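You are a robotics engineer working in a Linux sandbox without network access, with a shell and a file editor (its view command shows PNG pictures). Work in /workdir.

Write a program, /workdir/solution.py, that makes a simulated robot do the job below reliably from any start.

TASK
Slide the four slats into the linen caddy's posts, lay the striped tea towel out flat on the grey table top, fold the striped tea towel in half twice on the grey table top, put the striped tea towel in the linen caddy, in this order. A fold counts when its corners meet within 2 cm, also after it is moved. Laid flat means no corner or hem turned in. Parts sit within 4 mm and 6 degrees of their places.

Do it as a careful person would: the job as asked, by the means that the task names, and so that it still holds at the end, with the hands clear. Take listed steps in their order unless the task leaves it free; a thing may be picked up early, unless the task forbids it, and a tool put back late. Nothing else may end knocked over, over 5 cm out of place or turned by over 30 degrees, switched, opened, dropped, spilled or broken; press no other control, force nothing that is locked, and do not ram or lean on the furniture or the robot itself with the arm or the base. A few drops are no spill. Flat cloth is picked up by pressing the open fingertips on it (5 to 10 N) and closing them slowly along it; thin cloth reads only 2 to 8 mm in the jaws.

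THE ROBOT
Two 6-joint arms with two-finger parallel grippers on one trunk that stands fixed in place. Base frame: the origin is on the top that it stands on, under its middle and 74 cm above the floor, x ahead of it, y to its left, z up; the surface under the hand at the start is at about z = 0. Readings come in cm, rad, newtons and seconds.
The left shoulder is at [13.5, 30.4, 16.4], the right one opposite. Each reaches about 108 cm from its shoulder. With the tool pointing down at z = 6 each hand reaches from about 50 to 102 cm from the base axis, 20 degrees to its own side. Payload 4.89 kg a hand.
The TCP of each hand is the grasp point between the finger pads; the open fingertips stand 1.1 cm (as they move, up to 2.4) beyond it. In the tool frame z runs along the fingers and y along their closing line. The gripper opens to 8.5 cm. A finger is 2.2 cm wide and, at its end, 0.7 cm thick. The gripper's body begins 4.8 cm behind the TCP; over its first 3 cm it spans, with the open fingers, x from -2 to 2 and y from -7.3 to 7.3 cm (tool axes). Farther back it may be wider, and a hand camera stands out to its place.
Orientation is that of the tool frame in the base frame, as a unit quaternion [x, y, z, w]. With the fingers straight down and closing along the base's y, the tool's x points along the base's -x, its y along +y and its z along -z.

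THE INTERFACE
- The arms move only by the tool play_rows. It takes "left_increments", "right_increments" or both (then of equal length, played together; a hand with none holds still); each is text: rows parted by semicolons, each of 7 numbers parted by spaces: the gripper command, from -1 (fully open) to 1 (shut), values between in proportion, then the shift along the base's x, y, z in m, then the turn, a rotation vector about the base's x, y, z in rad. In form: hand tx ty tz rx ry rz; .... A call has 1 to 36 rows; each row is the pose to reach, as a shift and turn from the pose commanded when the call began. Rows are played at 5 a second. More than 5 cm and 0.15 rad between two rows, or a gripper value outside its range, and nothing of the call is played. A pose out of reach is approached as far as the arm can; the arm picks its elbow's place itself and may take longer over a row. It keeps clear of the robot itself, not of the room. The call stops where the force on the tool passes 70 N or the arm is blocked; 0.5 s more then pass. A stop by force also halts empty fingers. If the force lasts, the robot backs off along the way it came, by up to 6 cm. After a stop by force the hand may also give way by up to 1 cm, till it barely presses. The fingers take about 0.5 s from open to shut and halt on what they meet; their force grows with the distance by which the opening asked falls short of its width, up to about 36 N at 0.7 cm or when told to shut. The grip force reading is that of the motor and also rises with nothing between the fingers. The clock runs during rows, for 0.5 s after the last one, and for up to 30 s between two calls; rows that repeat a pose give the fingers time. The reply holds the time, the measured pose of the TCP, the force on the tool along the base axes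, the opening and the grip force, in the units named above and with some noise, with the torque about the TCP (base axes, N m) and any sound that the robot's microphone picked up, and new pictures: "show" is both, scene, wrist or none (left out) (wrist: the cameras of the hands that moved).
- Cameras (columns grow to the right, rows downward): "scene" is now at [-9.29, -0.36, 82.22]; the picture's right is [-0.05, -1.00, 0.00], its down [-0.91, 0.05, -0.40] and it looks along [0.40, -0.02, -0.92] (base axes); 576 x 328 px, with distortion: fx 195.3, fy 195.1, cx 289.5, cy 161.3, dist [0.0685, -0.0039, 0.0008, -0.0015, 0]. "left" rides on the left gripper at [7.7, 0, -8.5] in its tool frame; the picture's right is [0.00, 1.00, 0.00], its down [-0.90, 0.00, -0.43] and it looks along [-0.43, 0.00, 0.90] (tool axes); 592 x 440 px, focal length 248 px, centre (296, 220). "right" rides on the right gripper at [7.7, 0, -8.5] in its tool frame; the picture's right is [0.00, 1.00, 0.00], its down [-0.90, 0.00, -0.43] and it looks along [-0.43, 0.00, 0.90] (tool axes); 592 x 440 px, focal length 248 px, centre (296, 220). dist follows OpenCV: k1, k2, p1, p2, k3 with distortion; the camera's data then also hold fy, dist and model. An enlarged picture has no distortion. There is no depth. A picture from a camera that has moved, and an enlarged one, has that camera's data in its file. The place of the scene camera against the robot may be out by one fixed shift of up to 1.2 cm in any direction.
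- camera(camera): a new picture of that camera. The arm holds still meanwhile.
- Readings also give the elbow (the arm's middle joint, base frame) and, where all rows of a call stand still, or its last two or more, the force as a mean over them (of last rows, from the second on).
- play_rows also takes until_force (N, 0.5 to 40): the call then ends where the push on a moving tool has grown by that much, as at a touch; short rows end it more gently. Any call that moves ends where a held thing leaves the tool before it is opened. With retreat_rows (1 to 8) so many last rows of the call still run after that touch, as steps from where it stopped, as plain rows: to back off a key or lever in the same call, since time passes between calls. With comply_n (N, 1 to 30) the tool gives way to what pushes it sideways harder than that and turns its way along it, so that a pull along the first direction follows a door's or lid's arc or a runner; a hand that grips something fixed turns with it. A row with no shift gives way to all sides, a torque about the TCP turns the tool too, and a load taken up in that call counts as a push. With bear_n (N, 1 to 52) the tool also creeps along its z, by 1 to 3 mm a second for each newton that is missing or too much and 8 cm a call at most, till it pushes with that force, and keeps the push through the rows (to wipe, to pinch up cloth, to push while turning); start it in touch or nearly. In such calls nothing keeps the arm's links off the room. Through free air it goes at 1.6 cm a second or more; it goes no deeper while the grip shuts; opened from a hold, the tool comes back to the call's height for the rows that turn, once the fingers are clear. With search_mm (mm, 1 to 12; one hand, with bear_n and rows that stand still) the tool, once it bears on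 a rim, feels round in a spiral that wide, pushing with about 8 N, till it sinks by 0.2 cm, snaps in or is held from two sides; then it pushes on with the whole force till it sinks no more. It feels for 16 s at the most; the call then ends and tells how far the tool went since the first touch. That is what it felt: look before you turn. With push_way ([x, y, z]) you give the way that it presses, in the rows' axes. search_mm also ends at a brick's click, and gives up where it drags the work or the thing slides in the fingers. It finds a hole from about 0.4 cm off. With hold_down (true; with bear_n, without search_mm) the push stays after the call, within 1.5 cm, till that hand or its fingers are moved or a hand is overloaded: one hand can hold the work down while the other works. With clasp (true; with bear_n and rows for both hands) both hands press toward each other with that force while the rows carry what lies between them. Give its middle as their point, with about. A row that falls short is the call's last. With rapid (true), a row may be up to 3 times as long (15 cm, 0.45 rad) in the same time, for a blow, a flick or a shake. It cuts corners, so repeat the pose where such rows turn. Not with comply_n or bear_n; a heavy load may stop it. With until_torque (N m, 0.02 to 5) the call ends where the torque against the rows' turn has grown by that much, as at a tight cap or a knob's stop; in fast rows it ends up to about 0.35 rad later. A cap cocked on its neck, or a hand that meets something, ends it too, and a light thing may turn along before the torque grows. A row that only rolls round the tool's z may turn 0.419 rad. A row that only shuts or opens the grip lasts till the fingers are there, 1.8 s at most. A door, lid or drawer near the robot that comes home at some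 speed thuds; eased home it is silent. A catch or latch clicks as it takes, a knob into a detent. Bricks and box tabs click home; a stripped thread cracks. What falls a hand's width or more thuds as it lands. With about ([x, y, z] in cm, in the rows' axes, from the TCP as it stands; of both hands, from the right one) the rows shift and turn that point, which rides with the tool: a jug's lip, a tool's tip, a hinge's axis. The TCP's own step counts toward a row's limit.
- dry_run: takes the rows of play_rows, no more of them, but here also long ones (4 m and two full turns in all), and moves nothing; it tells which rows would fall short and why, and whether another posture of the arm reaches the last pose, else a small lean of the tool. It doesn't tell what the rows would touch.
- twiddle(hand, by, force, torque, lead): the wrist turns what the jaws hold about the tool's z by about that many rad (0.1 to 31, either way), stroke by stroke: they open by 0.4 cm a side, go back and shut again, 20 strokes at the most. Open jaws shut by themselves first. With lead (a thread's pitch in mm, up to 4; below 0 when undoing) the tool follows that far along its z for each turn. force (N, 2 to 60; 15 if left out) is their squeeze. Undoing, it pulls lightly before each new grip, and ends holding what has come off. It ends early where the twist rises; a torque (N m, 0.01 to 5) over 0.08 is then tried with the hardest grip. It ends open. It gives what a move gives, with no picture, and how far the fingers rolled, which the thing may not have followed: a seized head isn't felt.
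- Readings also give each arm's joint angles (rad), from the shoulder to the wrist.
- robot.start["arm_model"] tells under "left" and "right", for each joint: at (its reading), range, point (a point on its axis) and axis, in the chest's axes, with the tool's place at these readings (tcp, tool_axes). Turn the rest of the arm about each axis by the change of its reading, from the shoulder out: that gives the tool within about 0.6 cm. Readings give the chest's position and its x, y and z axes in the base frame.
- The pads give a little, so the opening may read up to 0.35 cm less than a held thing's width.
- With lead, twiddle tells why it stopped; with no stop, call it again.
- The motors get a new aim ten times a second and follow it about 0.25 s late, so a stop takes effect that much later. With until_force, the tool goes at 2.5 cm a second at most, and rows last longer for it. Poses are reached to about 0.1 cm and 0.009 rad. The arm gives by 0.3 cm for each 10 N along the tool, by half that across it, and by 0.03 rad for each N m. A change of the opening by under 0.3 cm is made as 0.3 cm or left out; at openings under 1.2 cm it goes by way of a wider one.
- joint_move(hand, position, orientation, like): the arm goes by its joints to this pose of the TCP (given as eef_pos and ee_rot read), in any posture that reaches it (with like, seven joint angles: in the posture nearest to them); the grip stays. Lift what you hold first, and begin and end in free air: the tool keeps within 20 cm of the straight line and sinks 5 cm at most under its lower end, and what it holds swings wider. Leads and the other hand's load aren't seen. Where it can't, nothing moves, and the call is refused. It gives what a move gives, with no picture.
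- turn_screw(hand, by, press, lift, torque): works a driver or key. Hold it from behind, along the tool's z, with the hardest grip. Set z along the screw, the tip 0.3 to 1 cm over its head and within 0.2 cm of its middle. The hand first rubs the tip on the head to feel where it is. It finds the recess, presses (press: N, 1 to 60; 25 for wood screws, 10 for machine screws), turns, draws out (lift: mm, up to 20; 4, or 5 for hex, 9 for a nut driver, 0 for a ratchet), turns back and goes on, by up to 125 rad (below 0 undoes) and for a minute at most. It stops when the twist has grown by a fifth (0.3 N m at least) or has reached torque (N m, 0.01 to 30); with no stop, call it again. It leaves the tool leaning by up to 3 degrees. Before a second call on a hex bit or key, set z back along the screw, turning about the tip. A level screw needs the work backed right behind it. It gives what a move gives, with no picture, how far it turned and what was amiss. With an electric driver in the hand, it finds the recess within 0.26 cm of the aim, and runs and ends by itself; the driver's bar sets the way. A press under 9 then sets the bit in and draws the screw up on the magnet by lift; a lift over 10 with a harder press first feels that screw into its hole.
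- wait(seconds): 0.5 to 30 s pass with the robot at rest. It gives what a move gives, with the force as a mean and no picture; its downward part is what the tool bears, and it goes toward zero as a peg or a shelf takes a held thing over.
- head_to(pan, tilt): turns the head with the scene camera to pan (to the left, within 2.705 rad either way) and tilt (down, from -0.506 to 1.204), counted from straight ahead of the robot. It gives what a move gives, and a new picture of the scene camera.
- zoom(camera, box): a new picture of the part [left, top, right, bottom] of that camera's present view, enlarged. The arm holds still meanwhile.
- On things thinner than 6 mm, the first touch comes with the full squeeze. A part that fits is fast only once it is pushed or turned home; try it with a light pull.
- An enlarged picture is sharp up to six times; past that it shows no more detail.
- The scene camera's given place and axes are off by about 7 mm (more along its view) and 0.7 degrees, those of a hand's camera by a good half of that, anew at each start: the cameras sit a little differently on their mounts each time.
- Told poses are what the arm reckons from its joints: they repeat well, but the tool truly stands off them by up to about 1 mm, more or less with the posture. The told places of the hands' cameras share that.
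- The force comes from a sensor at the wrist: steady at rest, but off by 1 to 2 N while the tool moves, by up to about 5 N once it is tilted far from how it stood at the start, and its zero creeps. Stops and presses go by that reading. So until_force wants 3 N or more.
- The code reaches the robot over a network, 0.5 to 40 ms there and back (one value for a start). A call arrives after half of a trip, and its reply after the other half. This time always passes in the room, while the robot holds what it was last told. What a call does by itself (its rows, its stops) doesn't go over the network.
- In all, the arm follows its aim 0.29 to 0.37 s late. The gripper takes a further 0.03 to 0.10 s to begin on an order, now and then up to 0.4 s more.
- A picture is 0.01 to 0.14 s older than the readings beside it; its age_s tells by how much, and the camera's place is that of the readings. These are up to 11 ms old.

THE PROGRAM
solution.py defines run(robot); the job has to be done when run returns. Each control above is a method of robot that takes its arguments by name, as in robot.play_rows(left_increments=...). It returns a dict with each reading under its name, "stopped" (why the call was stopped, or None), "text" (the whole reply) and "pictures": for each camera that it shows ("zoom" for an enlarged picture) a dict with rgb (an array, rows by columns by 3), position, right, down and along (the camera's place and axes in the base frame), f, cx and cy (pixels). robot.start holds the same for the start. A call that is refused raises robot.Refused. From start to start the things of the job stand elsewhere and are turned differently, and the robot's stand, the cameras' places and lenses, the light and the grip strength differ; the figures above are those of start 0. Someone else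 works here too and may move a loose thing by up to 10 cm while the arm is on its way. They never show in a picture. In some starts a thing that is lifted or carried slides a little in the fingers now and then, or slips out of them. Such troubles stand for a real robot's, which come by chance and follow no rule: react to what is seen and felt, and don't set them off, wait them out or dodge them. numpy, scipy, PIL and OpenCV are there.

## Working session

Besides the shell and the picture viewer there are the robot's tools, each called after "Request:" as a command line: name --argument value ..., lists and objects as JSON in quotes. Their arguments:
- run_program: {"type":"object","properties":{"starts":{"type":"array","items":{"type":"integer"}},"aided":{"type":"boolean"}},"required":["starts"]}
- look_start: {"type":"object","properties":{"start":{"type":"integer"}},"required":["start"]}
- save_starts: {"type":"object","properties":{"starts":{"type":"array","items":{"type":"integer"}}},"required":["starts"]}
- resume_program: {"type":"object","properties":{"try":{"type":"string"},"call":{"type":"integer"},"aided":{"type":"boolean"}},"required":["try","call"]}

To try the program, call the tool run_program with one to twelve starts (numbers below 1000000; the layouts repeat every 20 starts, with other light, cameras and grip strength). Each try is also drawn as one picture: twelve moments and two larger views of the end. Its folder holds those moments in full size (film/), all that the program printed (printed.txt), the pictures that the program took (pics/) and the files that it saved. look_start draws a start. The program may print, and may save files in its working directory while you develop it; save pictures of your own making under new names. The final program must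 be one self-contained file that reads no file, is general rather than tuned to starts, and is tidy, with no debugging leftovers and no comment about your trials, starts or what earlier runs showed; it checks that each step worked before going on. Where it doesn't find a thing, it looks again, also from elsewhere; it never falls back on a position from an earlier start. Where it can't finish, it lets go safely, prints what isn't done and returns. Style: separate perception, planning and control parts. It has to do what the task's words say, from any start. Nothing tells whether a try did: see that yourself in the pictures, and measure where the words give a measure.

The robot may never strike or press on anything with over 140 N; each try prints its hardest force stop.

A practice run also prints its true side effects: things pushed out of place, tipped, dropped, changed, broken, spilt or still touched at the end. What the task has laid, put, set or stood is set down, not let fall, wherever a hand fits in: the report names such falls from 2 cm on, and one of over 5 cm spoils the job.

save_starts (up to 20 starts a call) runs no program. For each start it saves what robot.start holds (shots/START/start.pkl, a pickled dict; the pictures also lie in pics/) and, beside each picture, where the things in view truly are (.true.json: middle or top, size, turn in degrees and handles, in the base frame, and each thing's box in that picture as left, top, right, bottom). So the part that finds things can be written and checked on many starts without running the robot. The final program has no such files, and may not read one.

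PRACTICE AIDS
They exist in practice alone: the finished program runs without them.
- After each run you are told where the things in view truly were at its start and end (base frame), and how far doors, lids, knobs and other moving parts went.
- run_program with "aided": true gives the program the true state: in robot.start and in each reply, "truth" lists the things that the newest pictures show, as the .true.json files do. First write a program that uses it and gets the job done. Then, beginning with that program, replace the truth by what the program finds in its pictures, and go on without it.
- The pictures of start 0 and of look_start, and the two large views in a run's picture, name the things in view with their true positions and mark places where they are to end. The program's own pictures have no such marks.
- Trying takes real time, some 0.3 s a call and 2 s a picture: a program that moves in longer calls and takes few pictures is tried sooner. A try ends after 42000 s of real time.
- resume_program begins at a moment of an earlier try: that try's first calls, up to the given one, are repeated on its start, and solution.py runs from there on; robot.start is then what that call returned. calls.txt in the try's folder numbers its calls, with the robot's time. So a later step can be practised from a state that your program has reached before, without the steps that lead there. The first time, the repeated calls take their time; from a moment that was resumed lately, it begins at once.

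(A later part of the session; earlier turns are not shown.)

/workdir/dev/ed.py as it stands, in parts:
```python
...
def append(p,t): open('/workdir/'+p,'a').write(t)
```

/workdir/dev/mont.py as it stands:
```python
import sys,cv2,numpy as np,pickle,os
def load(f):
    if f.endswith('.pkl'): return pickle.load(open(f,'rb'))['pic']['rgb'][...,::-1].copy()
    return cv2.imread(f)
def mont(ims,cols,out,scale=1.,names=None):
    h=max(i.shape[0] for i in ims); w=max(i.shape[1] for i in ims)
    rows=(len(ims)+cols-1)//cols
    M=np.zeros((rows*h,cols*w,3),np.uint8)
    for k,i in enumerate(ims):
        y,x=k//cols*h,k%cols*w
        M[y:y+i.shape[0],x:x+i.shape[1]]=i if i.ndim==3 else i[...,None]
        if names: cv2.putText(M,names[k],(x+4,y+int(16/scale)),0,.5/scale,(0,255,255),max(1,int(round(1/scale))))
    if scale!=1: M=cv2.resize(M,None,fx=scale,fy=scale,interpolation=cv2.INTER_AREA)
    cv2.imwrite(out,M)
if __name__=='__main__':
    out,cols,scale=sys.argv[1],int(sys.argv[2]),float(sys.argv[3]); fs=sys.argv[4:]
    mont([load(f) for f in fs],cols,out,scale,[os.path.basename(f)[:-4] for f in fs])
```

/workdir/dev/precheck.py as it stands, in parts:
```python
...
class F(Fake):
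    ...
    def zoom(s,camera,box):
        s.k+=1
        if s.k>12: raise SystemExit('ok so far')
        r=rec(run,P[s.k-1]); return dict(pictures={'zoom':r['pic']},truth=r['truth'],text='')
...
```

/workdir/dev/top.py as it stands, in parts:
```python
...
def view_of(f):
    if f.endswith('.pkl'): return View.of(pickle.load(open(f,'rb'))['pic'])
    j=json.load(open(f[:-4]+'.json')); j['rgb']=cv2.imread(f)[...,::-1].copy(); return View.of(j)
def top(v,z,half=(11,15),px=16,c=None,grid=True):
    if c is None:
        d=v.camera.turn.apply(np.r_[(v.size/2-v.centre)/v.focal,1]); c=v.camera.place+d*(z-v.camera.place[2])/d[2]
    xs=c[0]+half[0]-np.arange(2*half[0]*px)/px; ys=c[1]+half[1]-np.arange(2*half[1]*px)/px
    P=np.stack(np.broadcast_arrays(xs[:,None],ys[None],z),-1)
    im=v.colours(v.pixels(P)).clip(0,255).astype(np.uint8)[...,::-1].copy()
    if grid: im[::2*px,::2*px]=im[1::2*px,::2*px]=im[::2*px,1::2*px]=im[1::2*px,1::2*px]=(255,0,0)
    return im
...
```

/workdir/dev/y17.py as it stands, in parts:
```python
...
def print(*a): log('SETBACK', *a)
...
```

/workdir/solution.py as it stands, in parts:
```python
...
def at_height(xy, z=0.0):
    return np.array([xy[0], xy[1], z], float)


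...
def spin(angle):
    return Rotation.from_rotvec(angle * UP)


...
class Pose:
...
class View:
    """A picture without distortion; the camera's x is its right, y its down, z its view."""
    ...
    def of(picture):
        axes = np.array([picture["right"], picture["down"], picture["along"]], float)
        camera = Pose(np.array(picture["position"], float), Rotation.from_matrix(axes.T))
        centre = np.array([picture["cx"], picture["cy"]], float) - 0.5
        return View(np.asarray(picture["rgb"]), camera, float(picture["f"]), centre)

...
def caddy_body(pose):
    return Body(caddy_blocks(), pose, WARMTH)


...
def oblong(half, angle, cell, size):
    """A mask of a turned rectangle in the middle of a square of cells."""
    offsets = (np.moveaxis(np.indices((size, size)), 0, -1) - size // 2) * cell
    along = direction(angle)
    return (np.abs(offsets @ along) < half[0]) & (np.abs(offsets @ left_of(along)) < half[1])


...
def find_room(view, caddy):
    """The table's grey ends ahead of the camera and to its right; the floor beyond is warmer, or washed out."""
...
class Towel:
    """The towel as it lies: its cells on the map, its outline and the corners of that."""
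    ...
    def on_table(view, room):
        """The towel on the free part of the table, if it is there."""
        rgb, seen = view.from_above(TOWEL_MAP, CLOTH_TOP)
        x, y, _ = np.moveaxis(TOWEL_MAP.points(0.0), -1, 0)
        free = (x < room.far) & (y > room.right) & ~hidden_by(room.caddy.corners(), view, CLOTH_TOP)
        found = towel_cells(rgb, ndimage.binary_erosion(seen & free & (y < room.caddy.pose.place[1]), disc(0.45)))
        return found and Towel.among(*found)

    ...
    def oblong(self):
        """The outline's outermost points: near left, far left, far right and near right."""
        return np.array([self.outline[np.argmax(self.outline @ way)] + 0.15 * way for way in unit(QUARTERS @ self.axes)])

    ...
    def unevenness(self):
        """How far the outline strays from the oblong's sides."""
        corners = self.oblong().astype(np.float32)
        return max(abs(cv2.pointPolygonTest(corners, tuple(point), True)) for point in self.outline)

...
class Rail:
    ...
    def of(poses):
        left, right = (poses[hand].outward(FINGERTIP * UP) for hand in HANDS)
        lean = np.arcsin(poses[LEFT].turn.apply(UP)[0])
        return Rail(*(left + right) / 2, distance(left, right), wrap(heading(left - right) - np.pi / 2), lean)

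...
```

View /workdir/v/a.png

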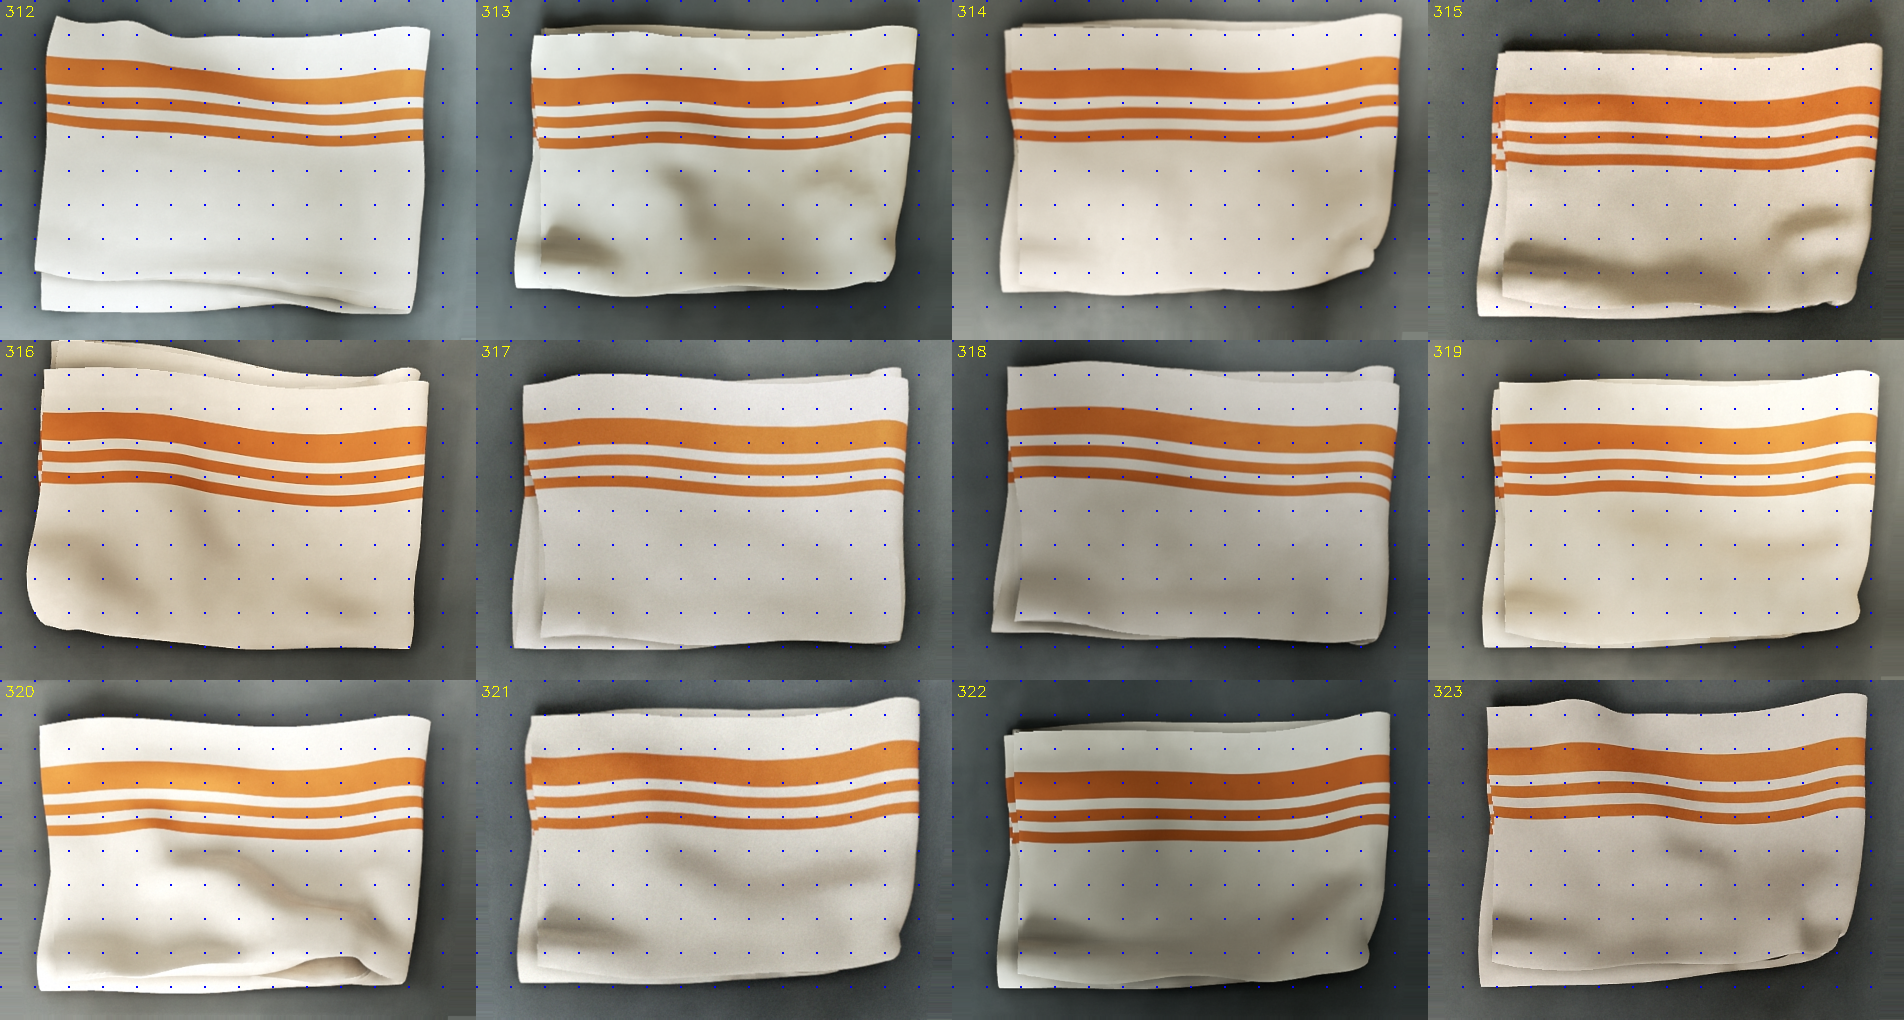

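View /workdir/v/b.png

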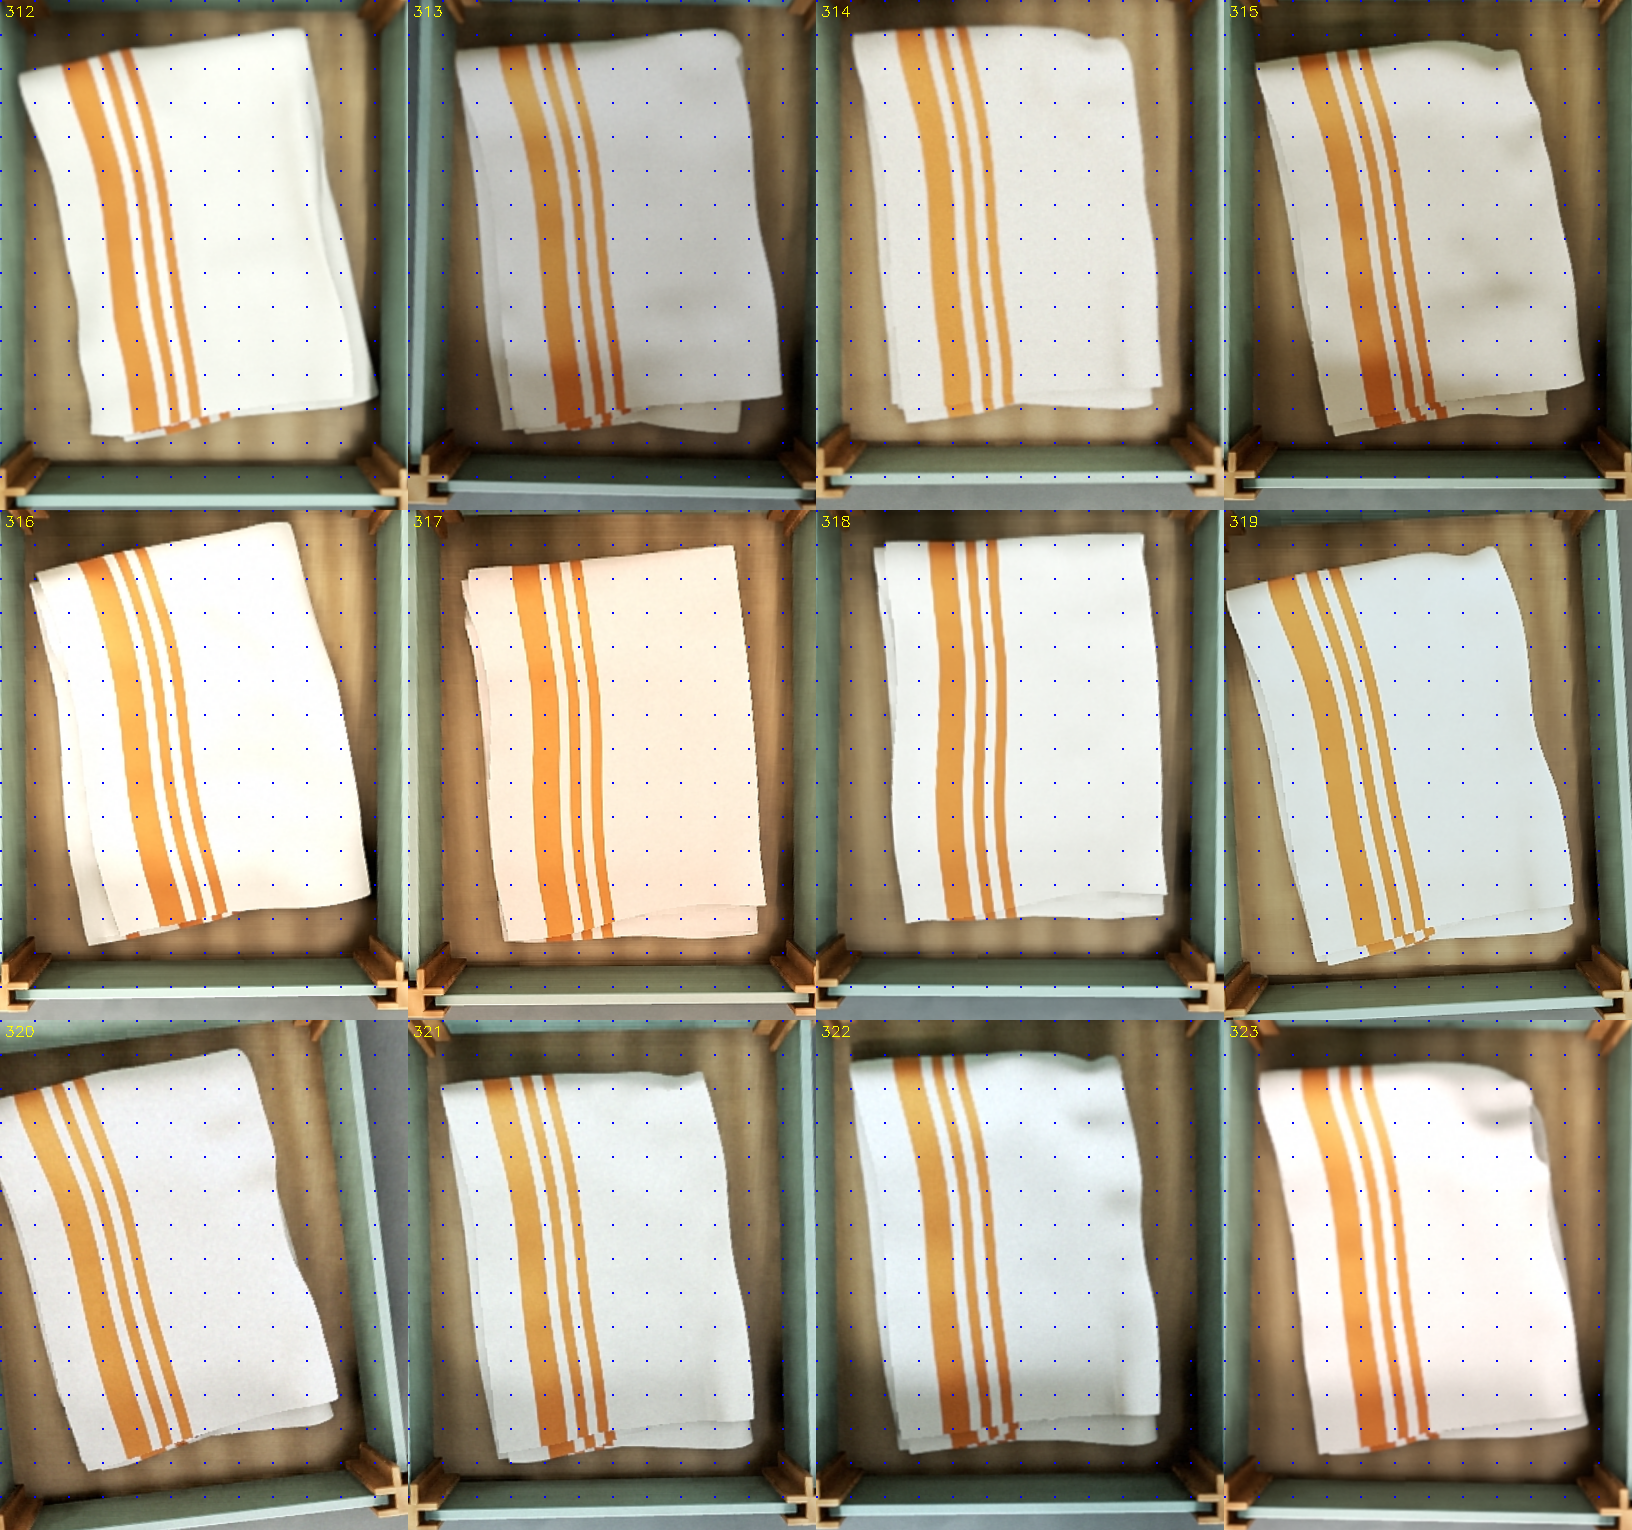

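```bash
cd /workdir; cat > /tmp/s.py <<'E'
import sys,glob,cv2,numpy as np
sys.path.insert(0,'dev')
from mont import mont
from top import *
ims=[];names=[]
for run in sys.argv[1:]:
    d=glob.glob(f'runs/{run}')[0]
    z=sorted(glob.glob(d+'/pics/*zoom.png'))
    for k in (-10,-9,-8,-7,-6,-5):
        v=view_of(z[k])
        c=np.array([v.camera.place[0],0,0]); 
        cx=56 if '312' in d or '314' in d else 51
        im=top(v,0.3,(16,33),9,np.array([cx-4,-39+(10 if d.endswith('20') else 0),0.3]))
        ims.append(im); names.append(d[-3:]+' '+z[k].split('/')[-1][:3])
mont(ims,3,'v/a.png',1.,names)
E
python3 /tmp/s.py 117_start312 117_start316; tail -60 runs/117_start312/calls.txt | cut -c1-200 | head -5
```

```text
227 417.2 s play_rows
228 423.6 s play_rows
229 424.9 s play_rows
230 428.0 s play_rows
231 428.9 s play_rows
```

View /workdir/v/a.png

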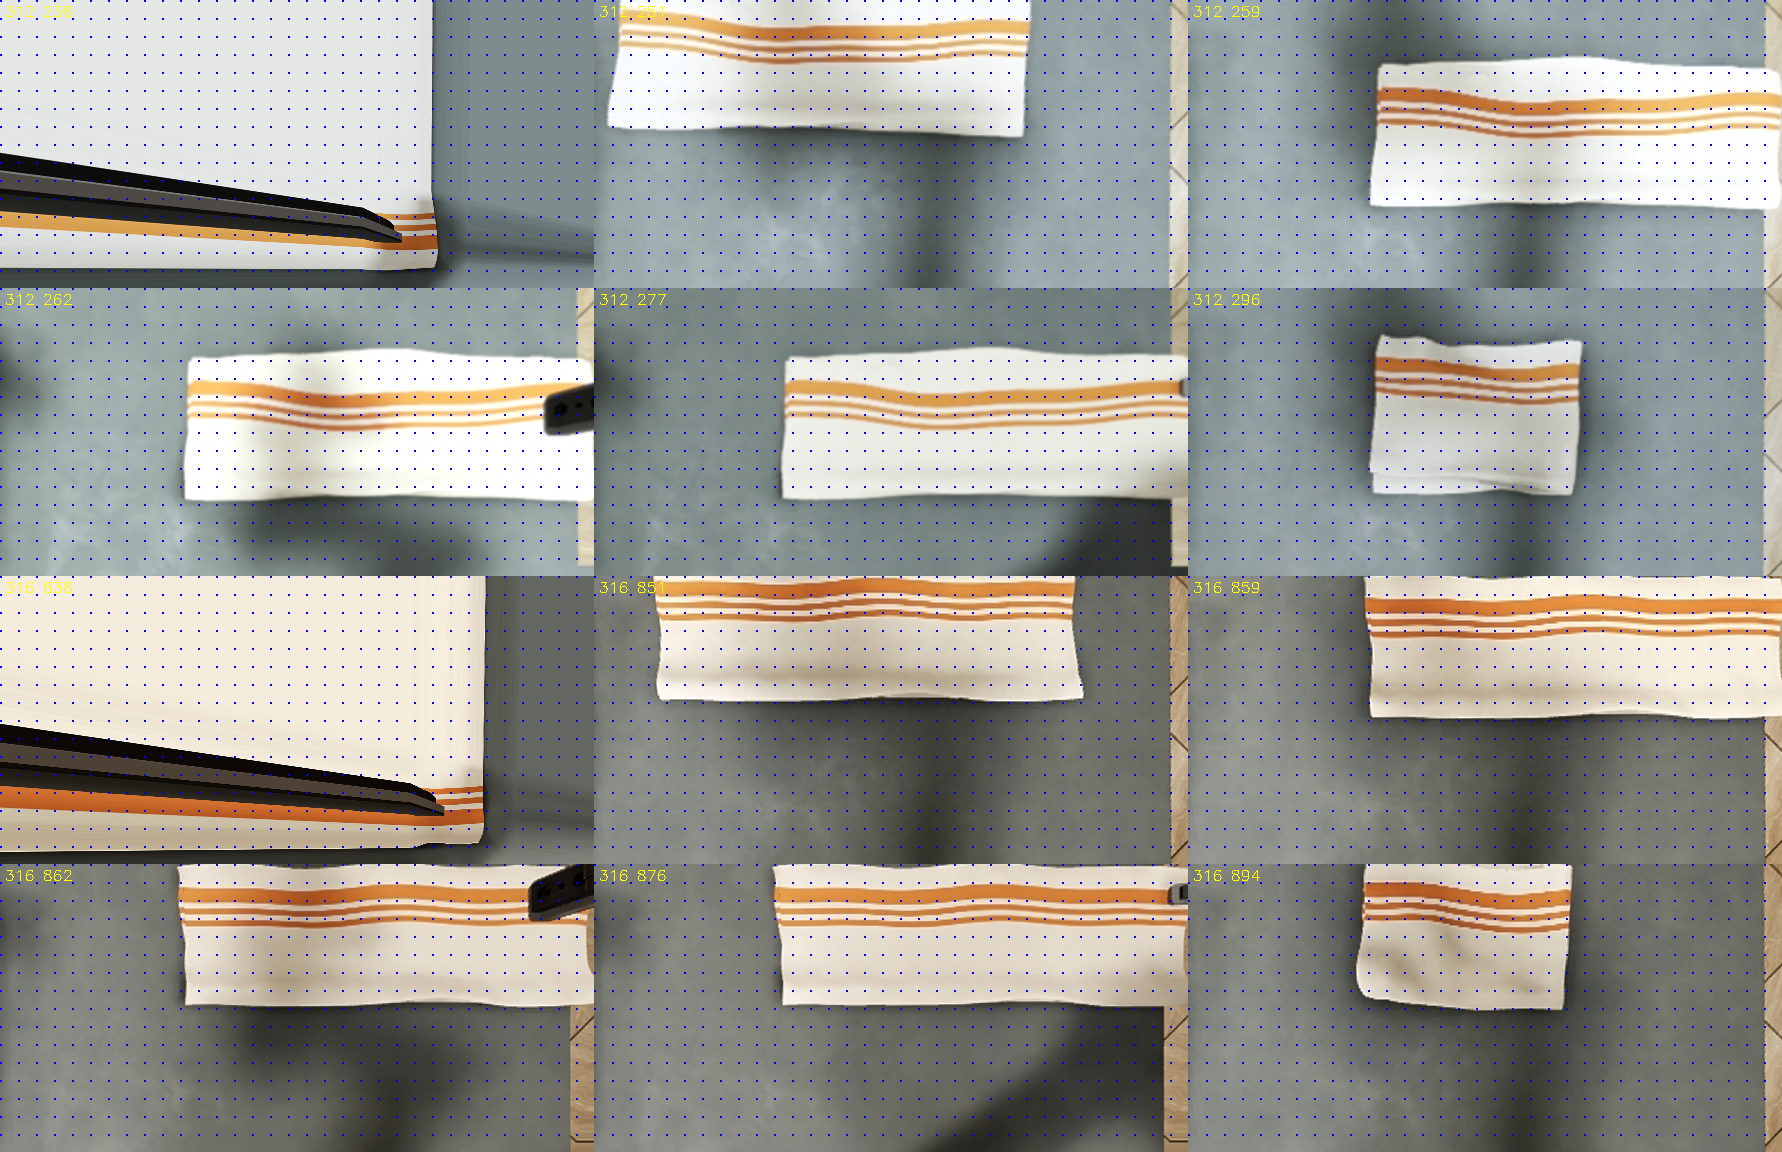

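```bash
cd /workdir; cat > /tmp/r.py <<'E'
import sys,glob,cv2,numpy as np,runpy,json
sys.path.insert(0,'dev')
from mont import mont
S=runpy.run_path('/workdir/solution.py'); globals().update({k:v for k,v in S.items() if not k.startswith('__')})
def view_of(f):
    j=json.load(open(f[:-4]+'.json')); j['rgb']=cv2.imread(f)[...,::-1].copy(); return View.of(j)
np.set_printoptions(precision=1,suppress=True,linewidth=200)
CAD={312:(50.5,7.5),313:(49.4,6.6),314:(50.5,7.5),315:(45.5,7.5),316:(45.5,7.5),317:(45.5,7.5),318:(45.5,7.5),319:(49.2,6.7),320:(49.2,16.6),321:(46.4,8.1),322:(46.8,7.6),323:(46.7,8.1)}
for s,c in CAD.items():
    z=sorted(glob.glob(f'runs/117_start{s}/pics/*zoom.png'))
    caddy=caddy_body(Pose(at_height(c),spin(0.)))
    room=find_room(view_of(z[-9]),caddy)
    print(s,round(room.far,1),round(room.right,1))
    for k in (-9,-8,-7,-6,-5):
        t=Towel.on_table(view_of(z[k]),room)
        print('  ',z[k][-12:-9],t.oblong().ravel(), round(t.unevenness(),1))
E
python3 /tmp/r.py
```

```text
312 71.3 -70.1
   251 [ 54.   -7.5  69.5  -9.1  68.5 -54.3  53.  -53.8] 1.0
   259 [ 45.2 -26.2  60.8 -27.2  60.6 -69.6  44.7 -69.7] 1.0
   262 [ 44.5 -26.6  60.2 -27.   60.3 -69.5  44.3 -69.7] 3.1
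   277 [ 44.7 -26.9  60.2 -27.4  60.8 -69.6  44.4 -69.5] 1.1
   296 [ 45.3 -26.5  63.  -27.3  62.1 -49.8  45.1 -48.7] 1.1
313 66.8 -69.8
   530 [ 49.4 -12.9  65.  -14.2  64.6 -59.7  49.1 -59.2] 0.9
   538 [ 46.5 -25.6  62.2 -26.8  62.1 -69.4  46.1 -69.4] 0.7
   541 [ 46.3 -26.4  62.1 -27.5  61.4 -68.8  45.9 -69.4] 0.9
   555 [ 46.4 -26.6  61.9 -27.6  62.3 -69.3  45.9 -69.4] 0.7
   573 [ 47.1 -25.5  62.4 -26.6  62.8 -49.6  47.5 -47.9] 0.8
314 72.3 -71.5
   256 [ 53.   -6.8  68.9  -7.3  69.9 -54.   54.2 -54. ] 0.8
   265 [ 46.4 -26.2  62.7 -26.8  62.8 -71.   46.6 -71. ] 0.7
   268 [ 46.5 -25.9  62.5 -26.7  65.8 -70.9  47.1 -71. ] 2.7
   283 [ 46.6 -25.8  62.5 -26.7  65.6 -71.   35.3 -70.6] 8.9
   302 [ 46.6 -26.   62.4 -25.9  63.3 -49.9  48.3 -48.2] 1.2
315 65.7 -71.2
   253 [ 48.1 -12.7  63.7 -14.   63.5 -59.6  47.9 -59.5] 0.7
   261 [ 46.1 -26.4  61.8 -27.4  61.8 -70.6  45.8 -70.6] 0.7
   264 [ 47.1 -25.9  62.9 -26.9  62.2 -68.9  33.2 -70.5] 9.7
   280 [ 47.1 -25.9  62.8 -26.9  65.2 -70.7  32.8 -70.3] 10.1
   299 [ 46.2 -26.4  62.1 -27.6  62.9 -50.4  47.1 -48.9] 0.8
316 67.1 -70.1
   851 [ 49.3 -13.2  65.1 -12.6  64.9 -59.3  49.5 -60.4] 0.7
   859 [ 47.4 -26.2  63.1 -25.6  63.  -69.6  47.4 -69.7] 0.5
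   862 [ 47.3 -26.6  62.9 -25.7  63.  -68.7  31.5 -69.4] 11.2
   876 [ 47.4 -26.8  62.8 -25.8  66.5 -69.7  31.2 -69.3] 11.3
   894 [ 48.4 -25.3  65.3 -26.1  63.6 -48.2  46.8 -47.5] 0.9
317 66.3 -71.0
   346 [ 48.  -12.9  63.5 -14.   64.  -60.   48.7 -59.6] 0.6
   354 [ 46.  -26.1  61.7 -27.1  62.1 -70.6  46.1 -70.6] 0.5
   357 [ 46.4 -26.5  61.9 -27.4  61.7 -69.2  46.4 -70.6] 1.1
   372 [ 46.2 -26.9  61.7 -27.5  62.6 -70.5  46.9 -70.6] 0.5
   390 [ 46.  -26.3  61.8 -27.   62.9 -49.6  46.4 -49.6] 0.6
318 67.2 -71.3
   350 [ 50.  -12.5  65.5 -14.1  65.3 -60.8  48.9 -59.8] 0.5
   358 [ 47.  -25.8  62.9 -27.2  62.4 -70.9  46.  -70.8] 0.5
   361 [ 46.9 -26.   62.3 -27.1  60.8 -70.9  45.5 -70.8] 0.9
   376 [ 46.9 -26.   62.3 -27.1  66.7 -70.9  34.4 -70.3] 8.7
   394 [ 47.  -25.8  63.2 -26.8  63.1 -49.9  46.8 -49.1] 0.6
319 66.6 -70.9
   348 [ 49.2 -12.7  65.  -13.7  64.2 -59.2  49.2 -58.8] 0.9
   356 [ 46.2 -26.5  61.9 -27.2  62.2 -70.4  46.5 -70.4] 0.8
   359 [ 46.3 -26.5  62.1 -27.1  61.6 -69.4  46.5 -70.4] 1.2
   374 [ 46.4 -26.5  62.2 -27.2  62.3 -70.3  46.2 -70.3] 3.5
   393 [ 46.3 -26.4  62.4 -27.3  62.9 -50.   47.8 -48.8] 0.7
320 66.0 -60.1
   511 [ 48.5 -10.1  64.1 -11.4  64.  -56.9  48.6 -57. ] 0.7
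   518 [ 47.1 -15.4  62.8 -16.4  63.3 -59.6  47.6 -59.6] 0.7
   522 [ 47.7 -16.3  63.2 -17.5  63.3 -59.6  47.6 -59.6] 0.7
   536 [ 47.7 -16.5  63.1 -17.3  63.3 -59.6  47.4 -59.5] 0.8
   555 [ 47.4 -15.4  63.3 -15.4  63.8 -38.8  47.9 -37.4] 0.6
321 66.8 -71.3
   253 [ 47.  -11.3  63.  -11.9  64.3 -58.6  48.5 -58.8] 0.9
   261 [ 46.4 -25.6  62.5 -26.3  63.2 -70.8  47.  -70.9] 0.7
   264 [ 46.4 -25.6  62.  -26.2  66.2 -70.9  35.3 -70.1] 8.9
   279 [ 46.5 -25.5  62.  -26.2  66.3 -70.9  47.1 -70.9] 3.4
   298 [ 46.6 -25.5  62.7 -26.1  63.8 -49.4  48.1 -48.2] 0.7
322 66.2 -70.4
   252 [ 48.7 -12.   64.1 -13.1  63.7 -58.8  48.8 -58.7] 1.0
   260 [ 45.8 -26.1  61.8 -27.   62.1 -69.8  46.3 -69.9] 0.6
   263 [ 46.4 -25.8  62.6 -26.5  62.4 -69.9  46.8 -70. ] 0.9
   279 [ 46.4 -25.8  62.7 -26.6  62.9 -69.9  52.3 -70. ] 4.5
   297 [ 46.1 -25.9  61.5 -26.4  62.7 -49.5  47.5 -48.2] 0.7
323 66.8 -70.6
   252 [ 47.1 -12.1  62.8 -12.7  64.5 -58.4  49.1 -58.5] 1.0
   260 [ 46.4 -26.   62.3 -27.   62.6 -70.1  47.  -70. ] 0.8
   263 [ 46.  -25.6  62.1 -26.6  61.8 -69.1  46.5 -70.1] 2.3
   278 [ 46.  -26.4  62.2 -27.2  63.4 -70.2  46.5 -70.1] 0.9
   297 [ 46.5 -26.6  63.2 -27.   64.1 -49.7  48.5 -47.8] 1.1
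```

```bash
cd /workdir; cat bw.sh; ls dev; cat dev/harness.py dev/common.py; cat dev/w9.py; cat dev/w7.py | head -60
```

```text
#!/bin/bash
cd /workdir; cat src/*.py dev/harness.py dev/common.py dev/wbase.py dev/$1.py > solution.py; python3 -m py_compile solution.py && echo built
base0.py
base10.py
base11.py
base12.py
base6.py
base7.py
base8.py
base9.py
common.py
cu.py
e.py
e1.py
e2.py
e3.py
e4.py
e5.py
e6.py
e7.py
e8.py
ed.py
harness.py
lg.sh
lib.py
looks.py
lp.sh
mont.py
packs.py
peeks.py
pk.py
precheck.py
pz.py
rep.py
seq.py
set_fold2.pkl
set_hem.pkl
set_stowed.pkl
sh.sh
sl2.py
slatlog.py
smoke.py
smoke6.py
smoke7.py
smoke8.py
t1.py
t10.py
t11.py
t12.py
t13.py
t14.py
t15.py
t16.py
t17.py
t18.py
t19.py
t2.py
t20.py
t21.py
t22.py
t23.py
t24.py
t25.py
t26.py
t27.py
t28.py
t29.py
t3.py
t30.py
t31.py
t32.py
t33.py
t34.py
t35.py
t36.py
t37.py
t38.py
t39.py
t4.py
t40.py
t41.py
t42.py
t43.py
t44.py
t45.py
t46.py
t47.py
t48.py
t49.py
t5.py
t50.py
t51.py
t52.py
t53.py
t54.py
t55.py
t56.py
t6.py
t60.py
t61.py
t62.py
t63.py
t64.py
t65.py
t66.py
t67.py
t68.py
t69.py
t7.py
t70.py
t71.py
t72.py
t73.py
t74.py
t75.py
t8.py
t9.py
top.py
w1.py
w2.py
w3.py
w4.py
w5.py
w6.py
w7.py
w8.py
w9.py
wbase.py
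x1.py
x2.py
x3.py
x4.py
x5.py
x6.py
x7.py
x8.py
y1.py
y10.py
y11.py
y12.py
y13.py
y14.py
y15.py
y16.py
y17.py
y2.py
y3.py
y4.py
y5.py
y6.py
y7.py
y8.py
y9.py
z1.py
zbase.py


# ---------------- development harness ----------------
import pickle, time, sys, traceback, os
np.set_printoptions(precision=2, suppress=True, linewidth=200)
_LOG = open('log.txt', 'w', buffering=1)
import builtins
def log(*a): builtins.print(*a, file=_LOG)
class Spy:
    def __init__(s, robot):
        s._r = robot; s.start = robot.start; s.Refused = robot.Refused; s.n = 0; s.last = robot.start; s.truth = robot.start.get('truth')
    def __getattr__(s, name):
        f = getattr(s._r, name)
        def call(**kw):
            who = '/'.join(fr.name for fr in traceback.extract_stack()[:-1] if fr.filename == traceback.extract_stack()[-1].filename and fr.name not in ('run', 'follow', 'traced', '<listcomp>', '<dictcomp>', '<genexpr>', '<lambda>'))[-48:]
            try: r = f(**kw)
            except Exception as e:
                log('REFUSED', who, name, repr(e)[:300]); raise
            s.n += 1
            if 'clock' in r:
                s.last = r
                hs = [h for h in HANDS if h + '_increments' in kw] or (HANDS if name != 'dry_run' else [])
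                log('#%d t=%.1f %s' % (s.n, r['clock'], who), *['| %s %s y%.1f F%s T%s op%s' % (h[0], r[h + '_eef_pos'], np.degrees(wrap(Pose(0, Rotation.from_quat(r[h + '_ee_rot'])).yaw + np.pi)), r[h + '_wrist_force'], r[h + '_wrist_torque'], r[h + '_opening']) for h in hs], ('STOP ' + r['stopped'][:90]) if r['stopped'] else '')
                extra = [l for l in r['text'].split('\n') if not l.startswith(('clock', 'left_', 'right_', 'chest', 'head', 'stopped', 'left joints', 'right joints'))]
                if extra: log('  NOTE', *extra)
            for cam, pic in (r.get('pictures') or {}).items():
                s.truth = r.get('truth')
                pickle.dump(dict(pic=pic, cam=kw.get('camera'), who=who, truth=s.truth, last={k: v for k, v in s.last.items() if k not in ('pictures', 'text', 'truth')}), open('snap_%03d.pkl' % s.n, 'wb'))
                log('#%d PIC %s %s' % (s.n, kw.get('camera'), who), *[(t['own_corners'], t['lies_open'], t['top_z']) for t in s.truth or [] if 'own_corners' in t and SHOW_TOWEL])
            return r
        return call
SHOW_TOWEL = False
def brief(x):
    if isinstance(x, Pose): return 'P(%s y%.2f)' % (x.place.round(2), np.degrees(x.yaw))
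    if isinstance(x, Body): return 'B' + brief(x.pose) + str(np.degrees(x.pose.turn.as_euler('ZYX'))[1:].round(1))
    if isinstance(x, Fit): return 'Fit(%s a=%.2f n=%d)' % (brief(x.body), x.agreement, sum(m.expected for m in x.matches))
    if isinstance(x, dict): return '{' + ', '.join('%s: %s' % (k, brief(v)) for k, v in x.items()) + '}'
    if isinstance(x, (list, tuple)): return '[' + ', '.join(brief(v) for v in x[:8]) + ']'
    if isinstance(x, np.ndarray): return str(x.round(2).tolist()) if x.size <= 16 else 'arr%s' % (x.shape,)
    if isinstance(x, (float, np.floating)): return '%.3f' % x
    if x is None or isinstance(x, (str, int, bool, np.bool_)): return str(x)
    if hasattr(x, '__dataclass_fields__') and not isinstance(x, (View, EdgeMatches, Grid)): return type(x).__name__ + '(' + ', '.join(brief(getattr(x, k)) for k in x.__dataclass_fields__) + ')'
    return type(x).__name__
def trace(owner, *names):
    for name in names:
        f = globals().get(name) if owner is None else getattr(owner, name, None)
        if f is None: continue
        def make(f, name):
            def traced(*a, **k):
                t = time.process_time()
                try: r = f(*a, **k)
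                except Setback as e:
                    log('  !', name, 'SETBACK', e); raise
                log('  >', name, brief(r)[:600], '(%.1fs)' % (time.process_time() - t)); return r
            return traced
        if owner is None: globals()[name] = make(f, name)
        else: setattr(owner, name, make(f, name))
def prepared(robot):
    spy = Spy(robot)
    if set(spy.start.get('pictures') or {}) != {'scene', 'left', 'right'} or 'left_eef_pos' not in spy.start:
        st = dict(spy.wait(seconds=0.5)); st['pictures'] = {c: spy.camera(camera=c)['pictures'][c] for c in ('left', 'right', 'scene')}; st['truth'] = spy.truth; spy.start = st
    return spy
def seed():
    import re
    return int(re.findall(r'start(\d+)', os.getcwd())[-1])
SHOW_TOWEL = True
N = int(os.path.basename(os.getcwd())[:3])
trace(None, 'find_room', 'hem_ends', 'first_holds', 'second_hold', 'overhang_in'); trace(ClothHands, 'tighten', 'pinch')
def describe(t, tag):
    log('TOWEL', tag, 'area %.2f' % (t.area / TOWEL_LONG / TOWEL_SHORT), 'size', t.size(), 'uneven %.1f' % t.unevenness(), 'oblong', t.oblong().round(1).tolist(), [(c.place.round(1).tolist(), round(float(c.score), 2)) for c in t.corners if c.score > 0.3]); return t
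_look = TowelFolder.glance
def overview(self, *a):
    t = _look(self, *a); return t and describe(t, '')
def look(self, *a): return overview(self, *a)
TowelFolder.glance = look
def true_corners(robot):
    return np.array([t['own_corners'] for t in robot.truth if 'own_corners' in t][0])
def true_overhang(view, room, x):
    c = true_corners(SPY[0]); c = c[(c[:, 1] < room.right + 2) & (c[:, 2] < 4)]
    if not len(c): return 2.8
    o = np.sign(room.right - c[:, 1]) * np.hypot(room.right - c[:, 1], 1.1 * np.minimum(c[:, 2] - 0.1, 0))
    log('TEST overhang', o); return o.mean()
def peek(tag=''):
    s = SPY[0]; p = np.array(s.last['right_eef_pos']); log('TEST', tag, Hold.of({RIGHT: Pose(p, Rotation.from_quat(s.last['right_ee_rot']))}).poses()[RIGHT].outward(FINGERTIP * UP), s.last['right_opening'])
    SPY[1].look('scene', np.r_[block(p - [3, 0, 0], (15, 18), 0), [p + [0, 0, 5]]])
SPY = []
def run(robot):
    try: go(robot)
    except Setback as e: print('FAILED', e)
def begin(robot):
    robot = prepared(robot); SPY.append(robot); arms = Arms(robot); cams = Cameras(robot, arms); watch = CaddyWatch(arms, cams)
    SPY.append(cams)
    return arms, cams, watch, TowelFolder(arms, cams, watch)
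def stage(name): log('STAGE', name, SPY[0].n)
def resumed(robot, src):
    import re
    arms, cams, watch, f = begin(robot)
    for l in open('/workdir/runs/%s_start%d/log.txt' % (src, seed())):
        w = l.split()
        if l.startswith('CORR'): cams.corrections[w[1]] = np.array(w[2:], float)
        if l.startswith('CADDY'): watch.caddy = caddy_body(Pose(np.array(w[1:4], float), spin(float(w[4])))); watch.filled = {0, 1, 2, 3}
        m = re.search(r'find_room Room\(([-\d.]+), ([-\d.]+)', l)
        if m: f.room = Room(float(m.group(1)), float(m.group(2)), watch.caddy)
    for h in HANDS: log('CORR', h, *cams.corrections[h])
    log('CADDY', *watch.caddy.pose.place, watch.caddy.pose.yaw); log('find_room', brief(f.room))
    return arms, cams, watch, f
def peek(tag=''):
    s = SPY[0]; p = np.array(s.last['right_eef_pos']); tip = Pose(p, Rotation.from_quat(s.last['right_ee_rot'])).outward(FINGERTIP * UP); log('TEST', tag, tip, s.last['right_opening'])
    if tag in ('hanging', 'wall', 'in'): SPY[1].look('scene', np.r_[block(p, (15, 18), 0), [p + [0, 0, 5]]])
    else: SPY[1].look(RIGHT, SPY[1].arms.pose(RIGHT).outward(block((-1, 0), (8, 7), 0.1) + [0, 0, 3]))
def closeup(arms, cams, place, tag):
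    arms.travel({LEFT: viewpoint(at_height(place), 0.0, -0.1, 20.0)}, width=FULL_OPENING); arms.rest()
    cams.look(LEFT, block(place, (4.5, 4.5), 1.0)); c = true_corners(SPY[0])
    print('RESULT', tag, SPY[0].n, c[2], 'side %.1f' % distance(c[2], c[3])); return c[2][:2]
def go(robot):
    arms, cams, watch, f = resumed(robot, '114'); hands = f.hands
    c = closeup(arms, cams, np.array([61.6, -14.3]), 'before')
    for k, (inside, press) in enumerate(((0.3, 0.25), (0.3, 0.5), (0.8, 0.5))):
        arms.travel({LEFT: tip_pose(c + [-inside, -0.9], 2.5, -np.pi / 2)}, width=1.3)
        widths = np.arange(1.3, 5.2, 0.35)
        hands.gather([LEFT], widths, np.array([-1.0, 0, 0]), press)
        c = closeup(arms, cams, c, k)
        if distance(*true_corners(SPY[0])[2:]) > 29.8: break
HEAD = ARCH[:3]
BANK = HEAD + [(0.59, 9.0, 13.6, -0.64, 0.56, -0.2), (0.81, 8.6, 9.4, -0.97, 0.4, 0.1), (0.94, 4.0, 5.2, -1.05, 0.1, 0.25), (0.97, 0.0, 3.2, -1.05, 0.0, 0.15)]
def stroke(height):
    def after(arms, hands, pack, corners): hands.smooth(pack.oblong()[NEAR_LEFT], unit([1.0, -1.0]), np.pi / 4, height)
    return after
def go(robot):
    if N == 110: fold_try(robot, '088', BANK, aside=3.4, after=stroke(1.2))
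    if N == 111: fold_try(robot, '088', BANK, aside=2.4, after=stroke(0.8))
```

```bash
cd /workdir; sed -n 200,290p runs/117_start312/calls.txt | tr '\n' ';'; echo; grep -n zoom runs/117_start316/calls.txt | tail -12; ls dev/y*.py; cat dev/$(ls -t dev | grep '^y' | head -1)
```

```text
200 353.6 s zoom;201 353.6 s zoom;202 354.6 s play_rows;203 356.6 s play_rows;204 358.6 s play_rows;205 359.6 s play_rows;206 361.6 s play_rows;207 363.2 s play_rows;208 370.1 s play_rows;209 371.2 s play_rows;210 375.0 s play_rows;211 380.1 s play_rows;212 381.1 s wait;213 381.2 s zoom;214 386.6 s play_rows;215 389.2 s play_rows;216 391.8 s play_rows;217 395.4 s play_rows;218 401.5 s play_rows;219 402.5 s wait;220 402.6 s zoom;221 407.0 s play_rows;222 408.0 s wait;223 408.1 s zoom;224 411.5 s play_rows;225 414.6 s play_rows;226 416.1 s play_rows;227 417.2 s play_rows;228 423.6 s play_rows;229 424.9 s play_rows;230 428.0 s play_rows;231 428.9 s play_rows;232 432.1 s play_rows;233 433.6 s play_rows;234 434.7 s play_rows;235 435.7 s play_rows;236 436.7 s wait;237 436.7 s zoom;238 441.1 s play_rows;239 449.1 s play_rows;240 457.0 s play_rows;241 458.6 s play_rows;242 460.9 s play_rows;243 463.3 s play_rows;244 467.0 s play_rows;245 468.5 s play_rows;246 469.9 s play_rows;247 471.5 s play_rows;248 474.6 s play_rows;249 477.3 s play_rows;250 479.4 s play_rows;251 480.9 s play_rows;252 483.8 s play_rows;253 484.9 s wait;254 484.9 s zoom;255 485.0 s zoom;256 489.5 s play_rows;257 492.0 s play_rows;258 499.9 s play_rows;259 504.2 s play_rows;260 508.8 s play_rows;261 509.8 s wait;262 509.8 s zoom;263 513.4 s play_rows;264 516.8 s play_rows;265 519.9 s play_rows;266 521.4 s play_rows;267 522.5 s play_rows;268 528.3 s play_rows;269 534.0 s play_rows;270 541.3 s play_rows;271 542.4 s play_rows;272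 544.0 s play_rows;273 547.1 s play_rows;274 548.6 s play_rows;275 550.1 s play_rows;276 551.7 s play_rows;277 553.3 s play_rows;278 556.2 s play_rows;279 558.9 s play_rows;280 560.5 s play_rows;281 562.0 s play_rows;282 565.8 s play_rows;283 566.8 s wait;284 566.8 s zoom;285 567.0 s zoom;286 570.5 s play_rows;
771:771 1695.8 s zoom
774:774 1698.1 s zoom
775:775 1698.2 s zoom
787:787 1726.7 s zoom
795:795 1748.5 s zoom
798:798 1754.0 s zoom
812:812 1782.6 s zoom
829:829 1830.7 s zoom
830:830 1830.8 s zoom
837:837 1854.9 s zoom
859:859 1911.7 s zoom
860:860 1911.9 s zoom
dev/y1.py
dev/y10.py
dev/y11.py
dev/y12.py
dev/y13.py
dev/y14.py
dev/y15.py
dev/y16.py
dev/y17.py
dev/y2.py
dev/y3.py
dev/y4.py
dev/y5.py
dev/y6.py
dev/y7.py
dev/y8.py
dev/y9.py
T0 = time.time()
class TooSlow(Exception): pass
def minutes(): return (time.time() - T0) / 60
V = [0]
def truth_now(tag):
    SPY[1].look('scene', block((55, -35), (20, 40), 1)); log('TRUE', tag, true_corners(SPY[0]).tolist())
_bend, _smooth, _scoop = ClothHands.bend_up, ClothHands.smooth, ClothHands.scoop
def bend_up(self, x, edge):
    truth_now('slid')
    if V[0] != 1: _bend(self, x, edge); truth_now('bent')
def smooth(self, *a):
    truth_now('released'); _smooth(self, *a); truth_now('smoothed')
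ClothHands.bend_up, ClothHands.smooth = bend_up, smooth
def bending_holds(hold):
    return [replace(hold, x=hold.x - 1.55 * (1 - np.cos(angle)), z=hold.z + 1.55 * np.sin(angle), bank=-angle)
            for angle in ((1.15, 0.35) if V[0] == 0 else (0.75, 0.1))]
_print = print
def print(*a): log('SETBACK', *a)
def go(robot):
    arms, cams, watch, f = begin(robot)
    keep_trying(watch.get_bearings, watch.stand_back, 3, "the caddy can't be located")
    for h in HANDS: log('CORR', h, *cams.corrections[h])
    log('CADDY', *watch.caddy.pose.place, watch.caddy.pose.yaw)
    fetch = f.fetch
    def timed(*a):
        if minutes() > 44: raise TooSlow()
        return fetch(*a)
    f.fetch = timed
    try:
        for k in range(6):
            V[0] = (seed() + k) % 3; log('TEST', dict(variant=V[0], k=k))
            try:
                flat = f.spread(); stage('flat'); strip = f.fold_lengthwise(flat); stage('fold1')
                if not strip.lies_folded(1, 1.6): log('SETBACK fold1'); continue
                pack = f.fold_across(strip); f.stripes_show(RIGHT, pack, 1.0); stage('fold2')
            except Setback as e: log('SETBACK', e); f.let_go()
    except TooSlow: pass
    watch.stand_back()
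```

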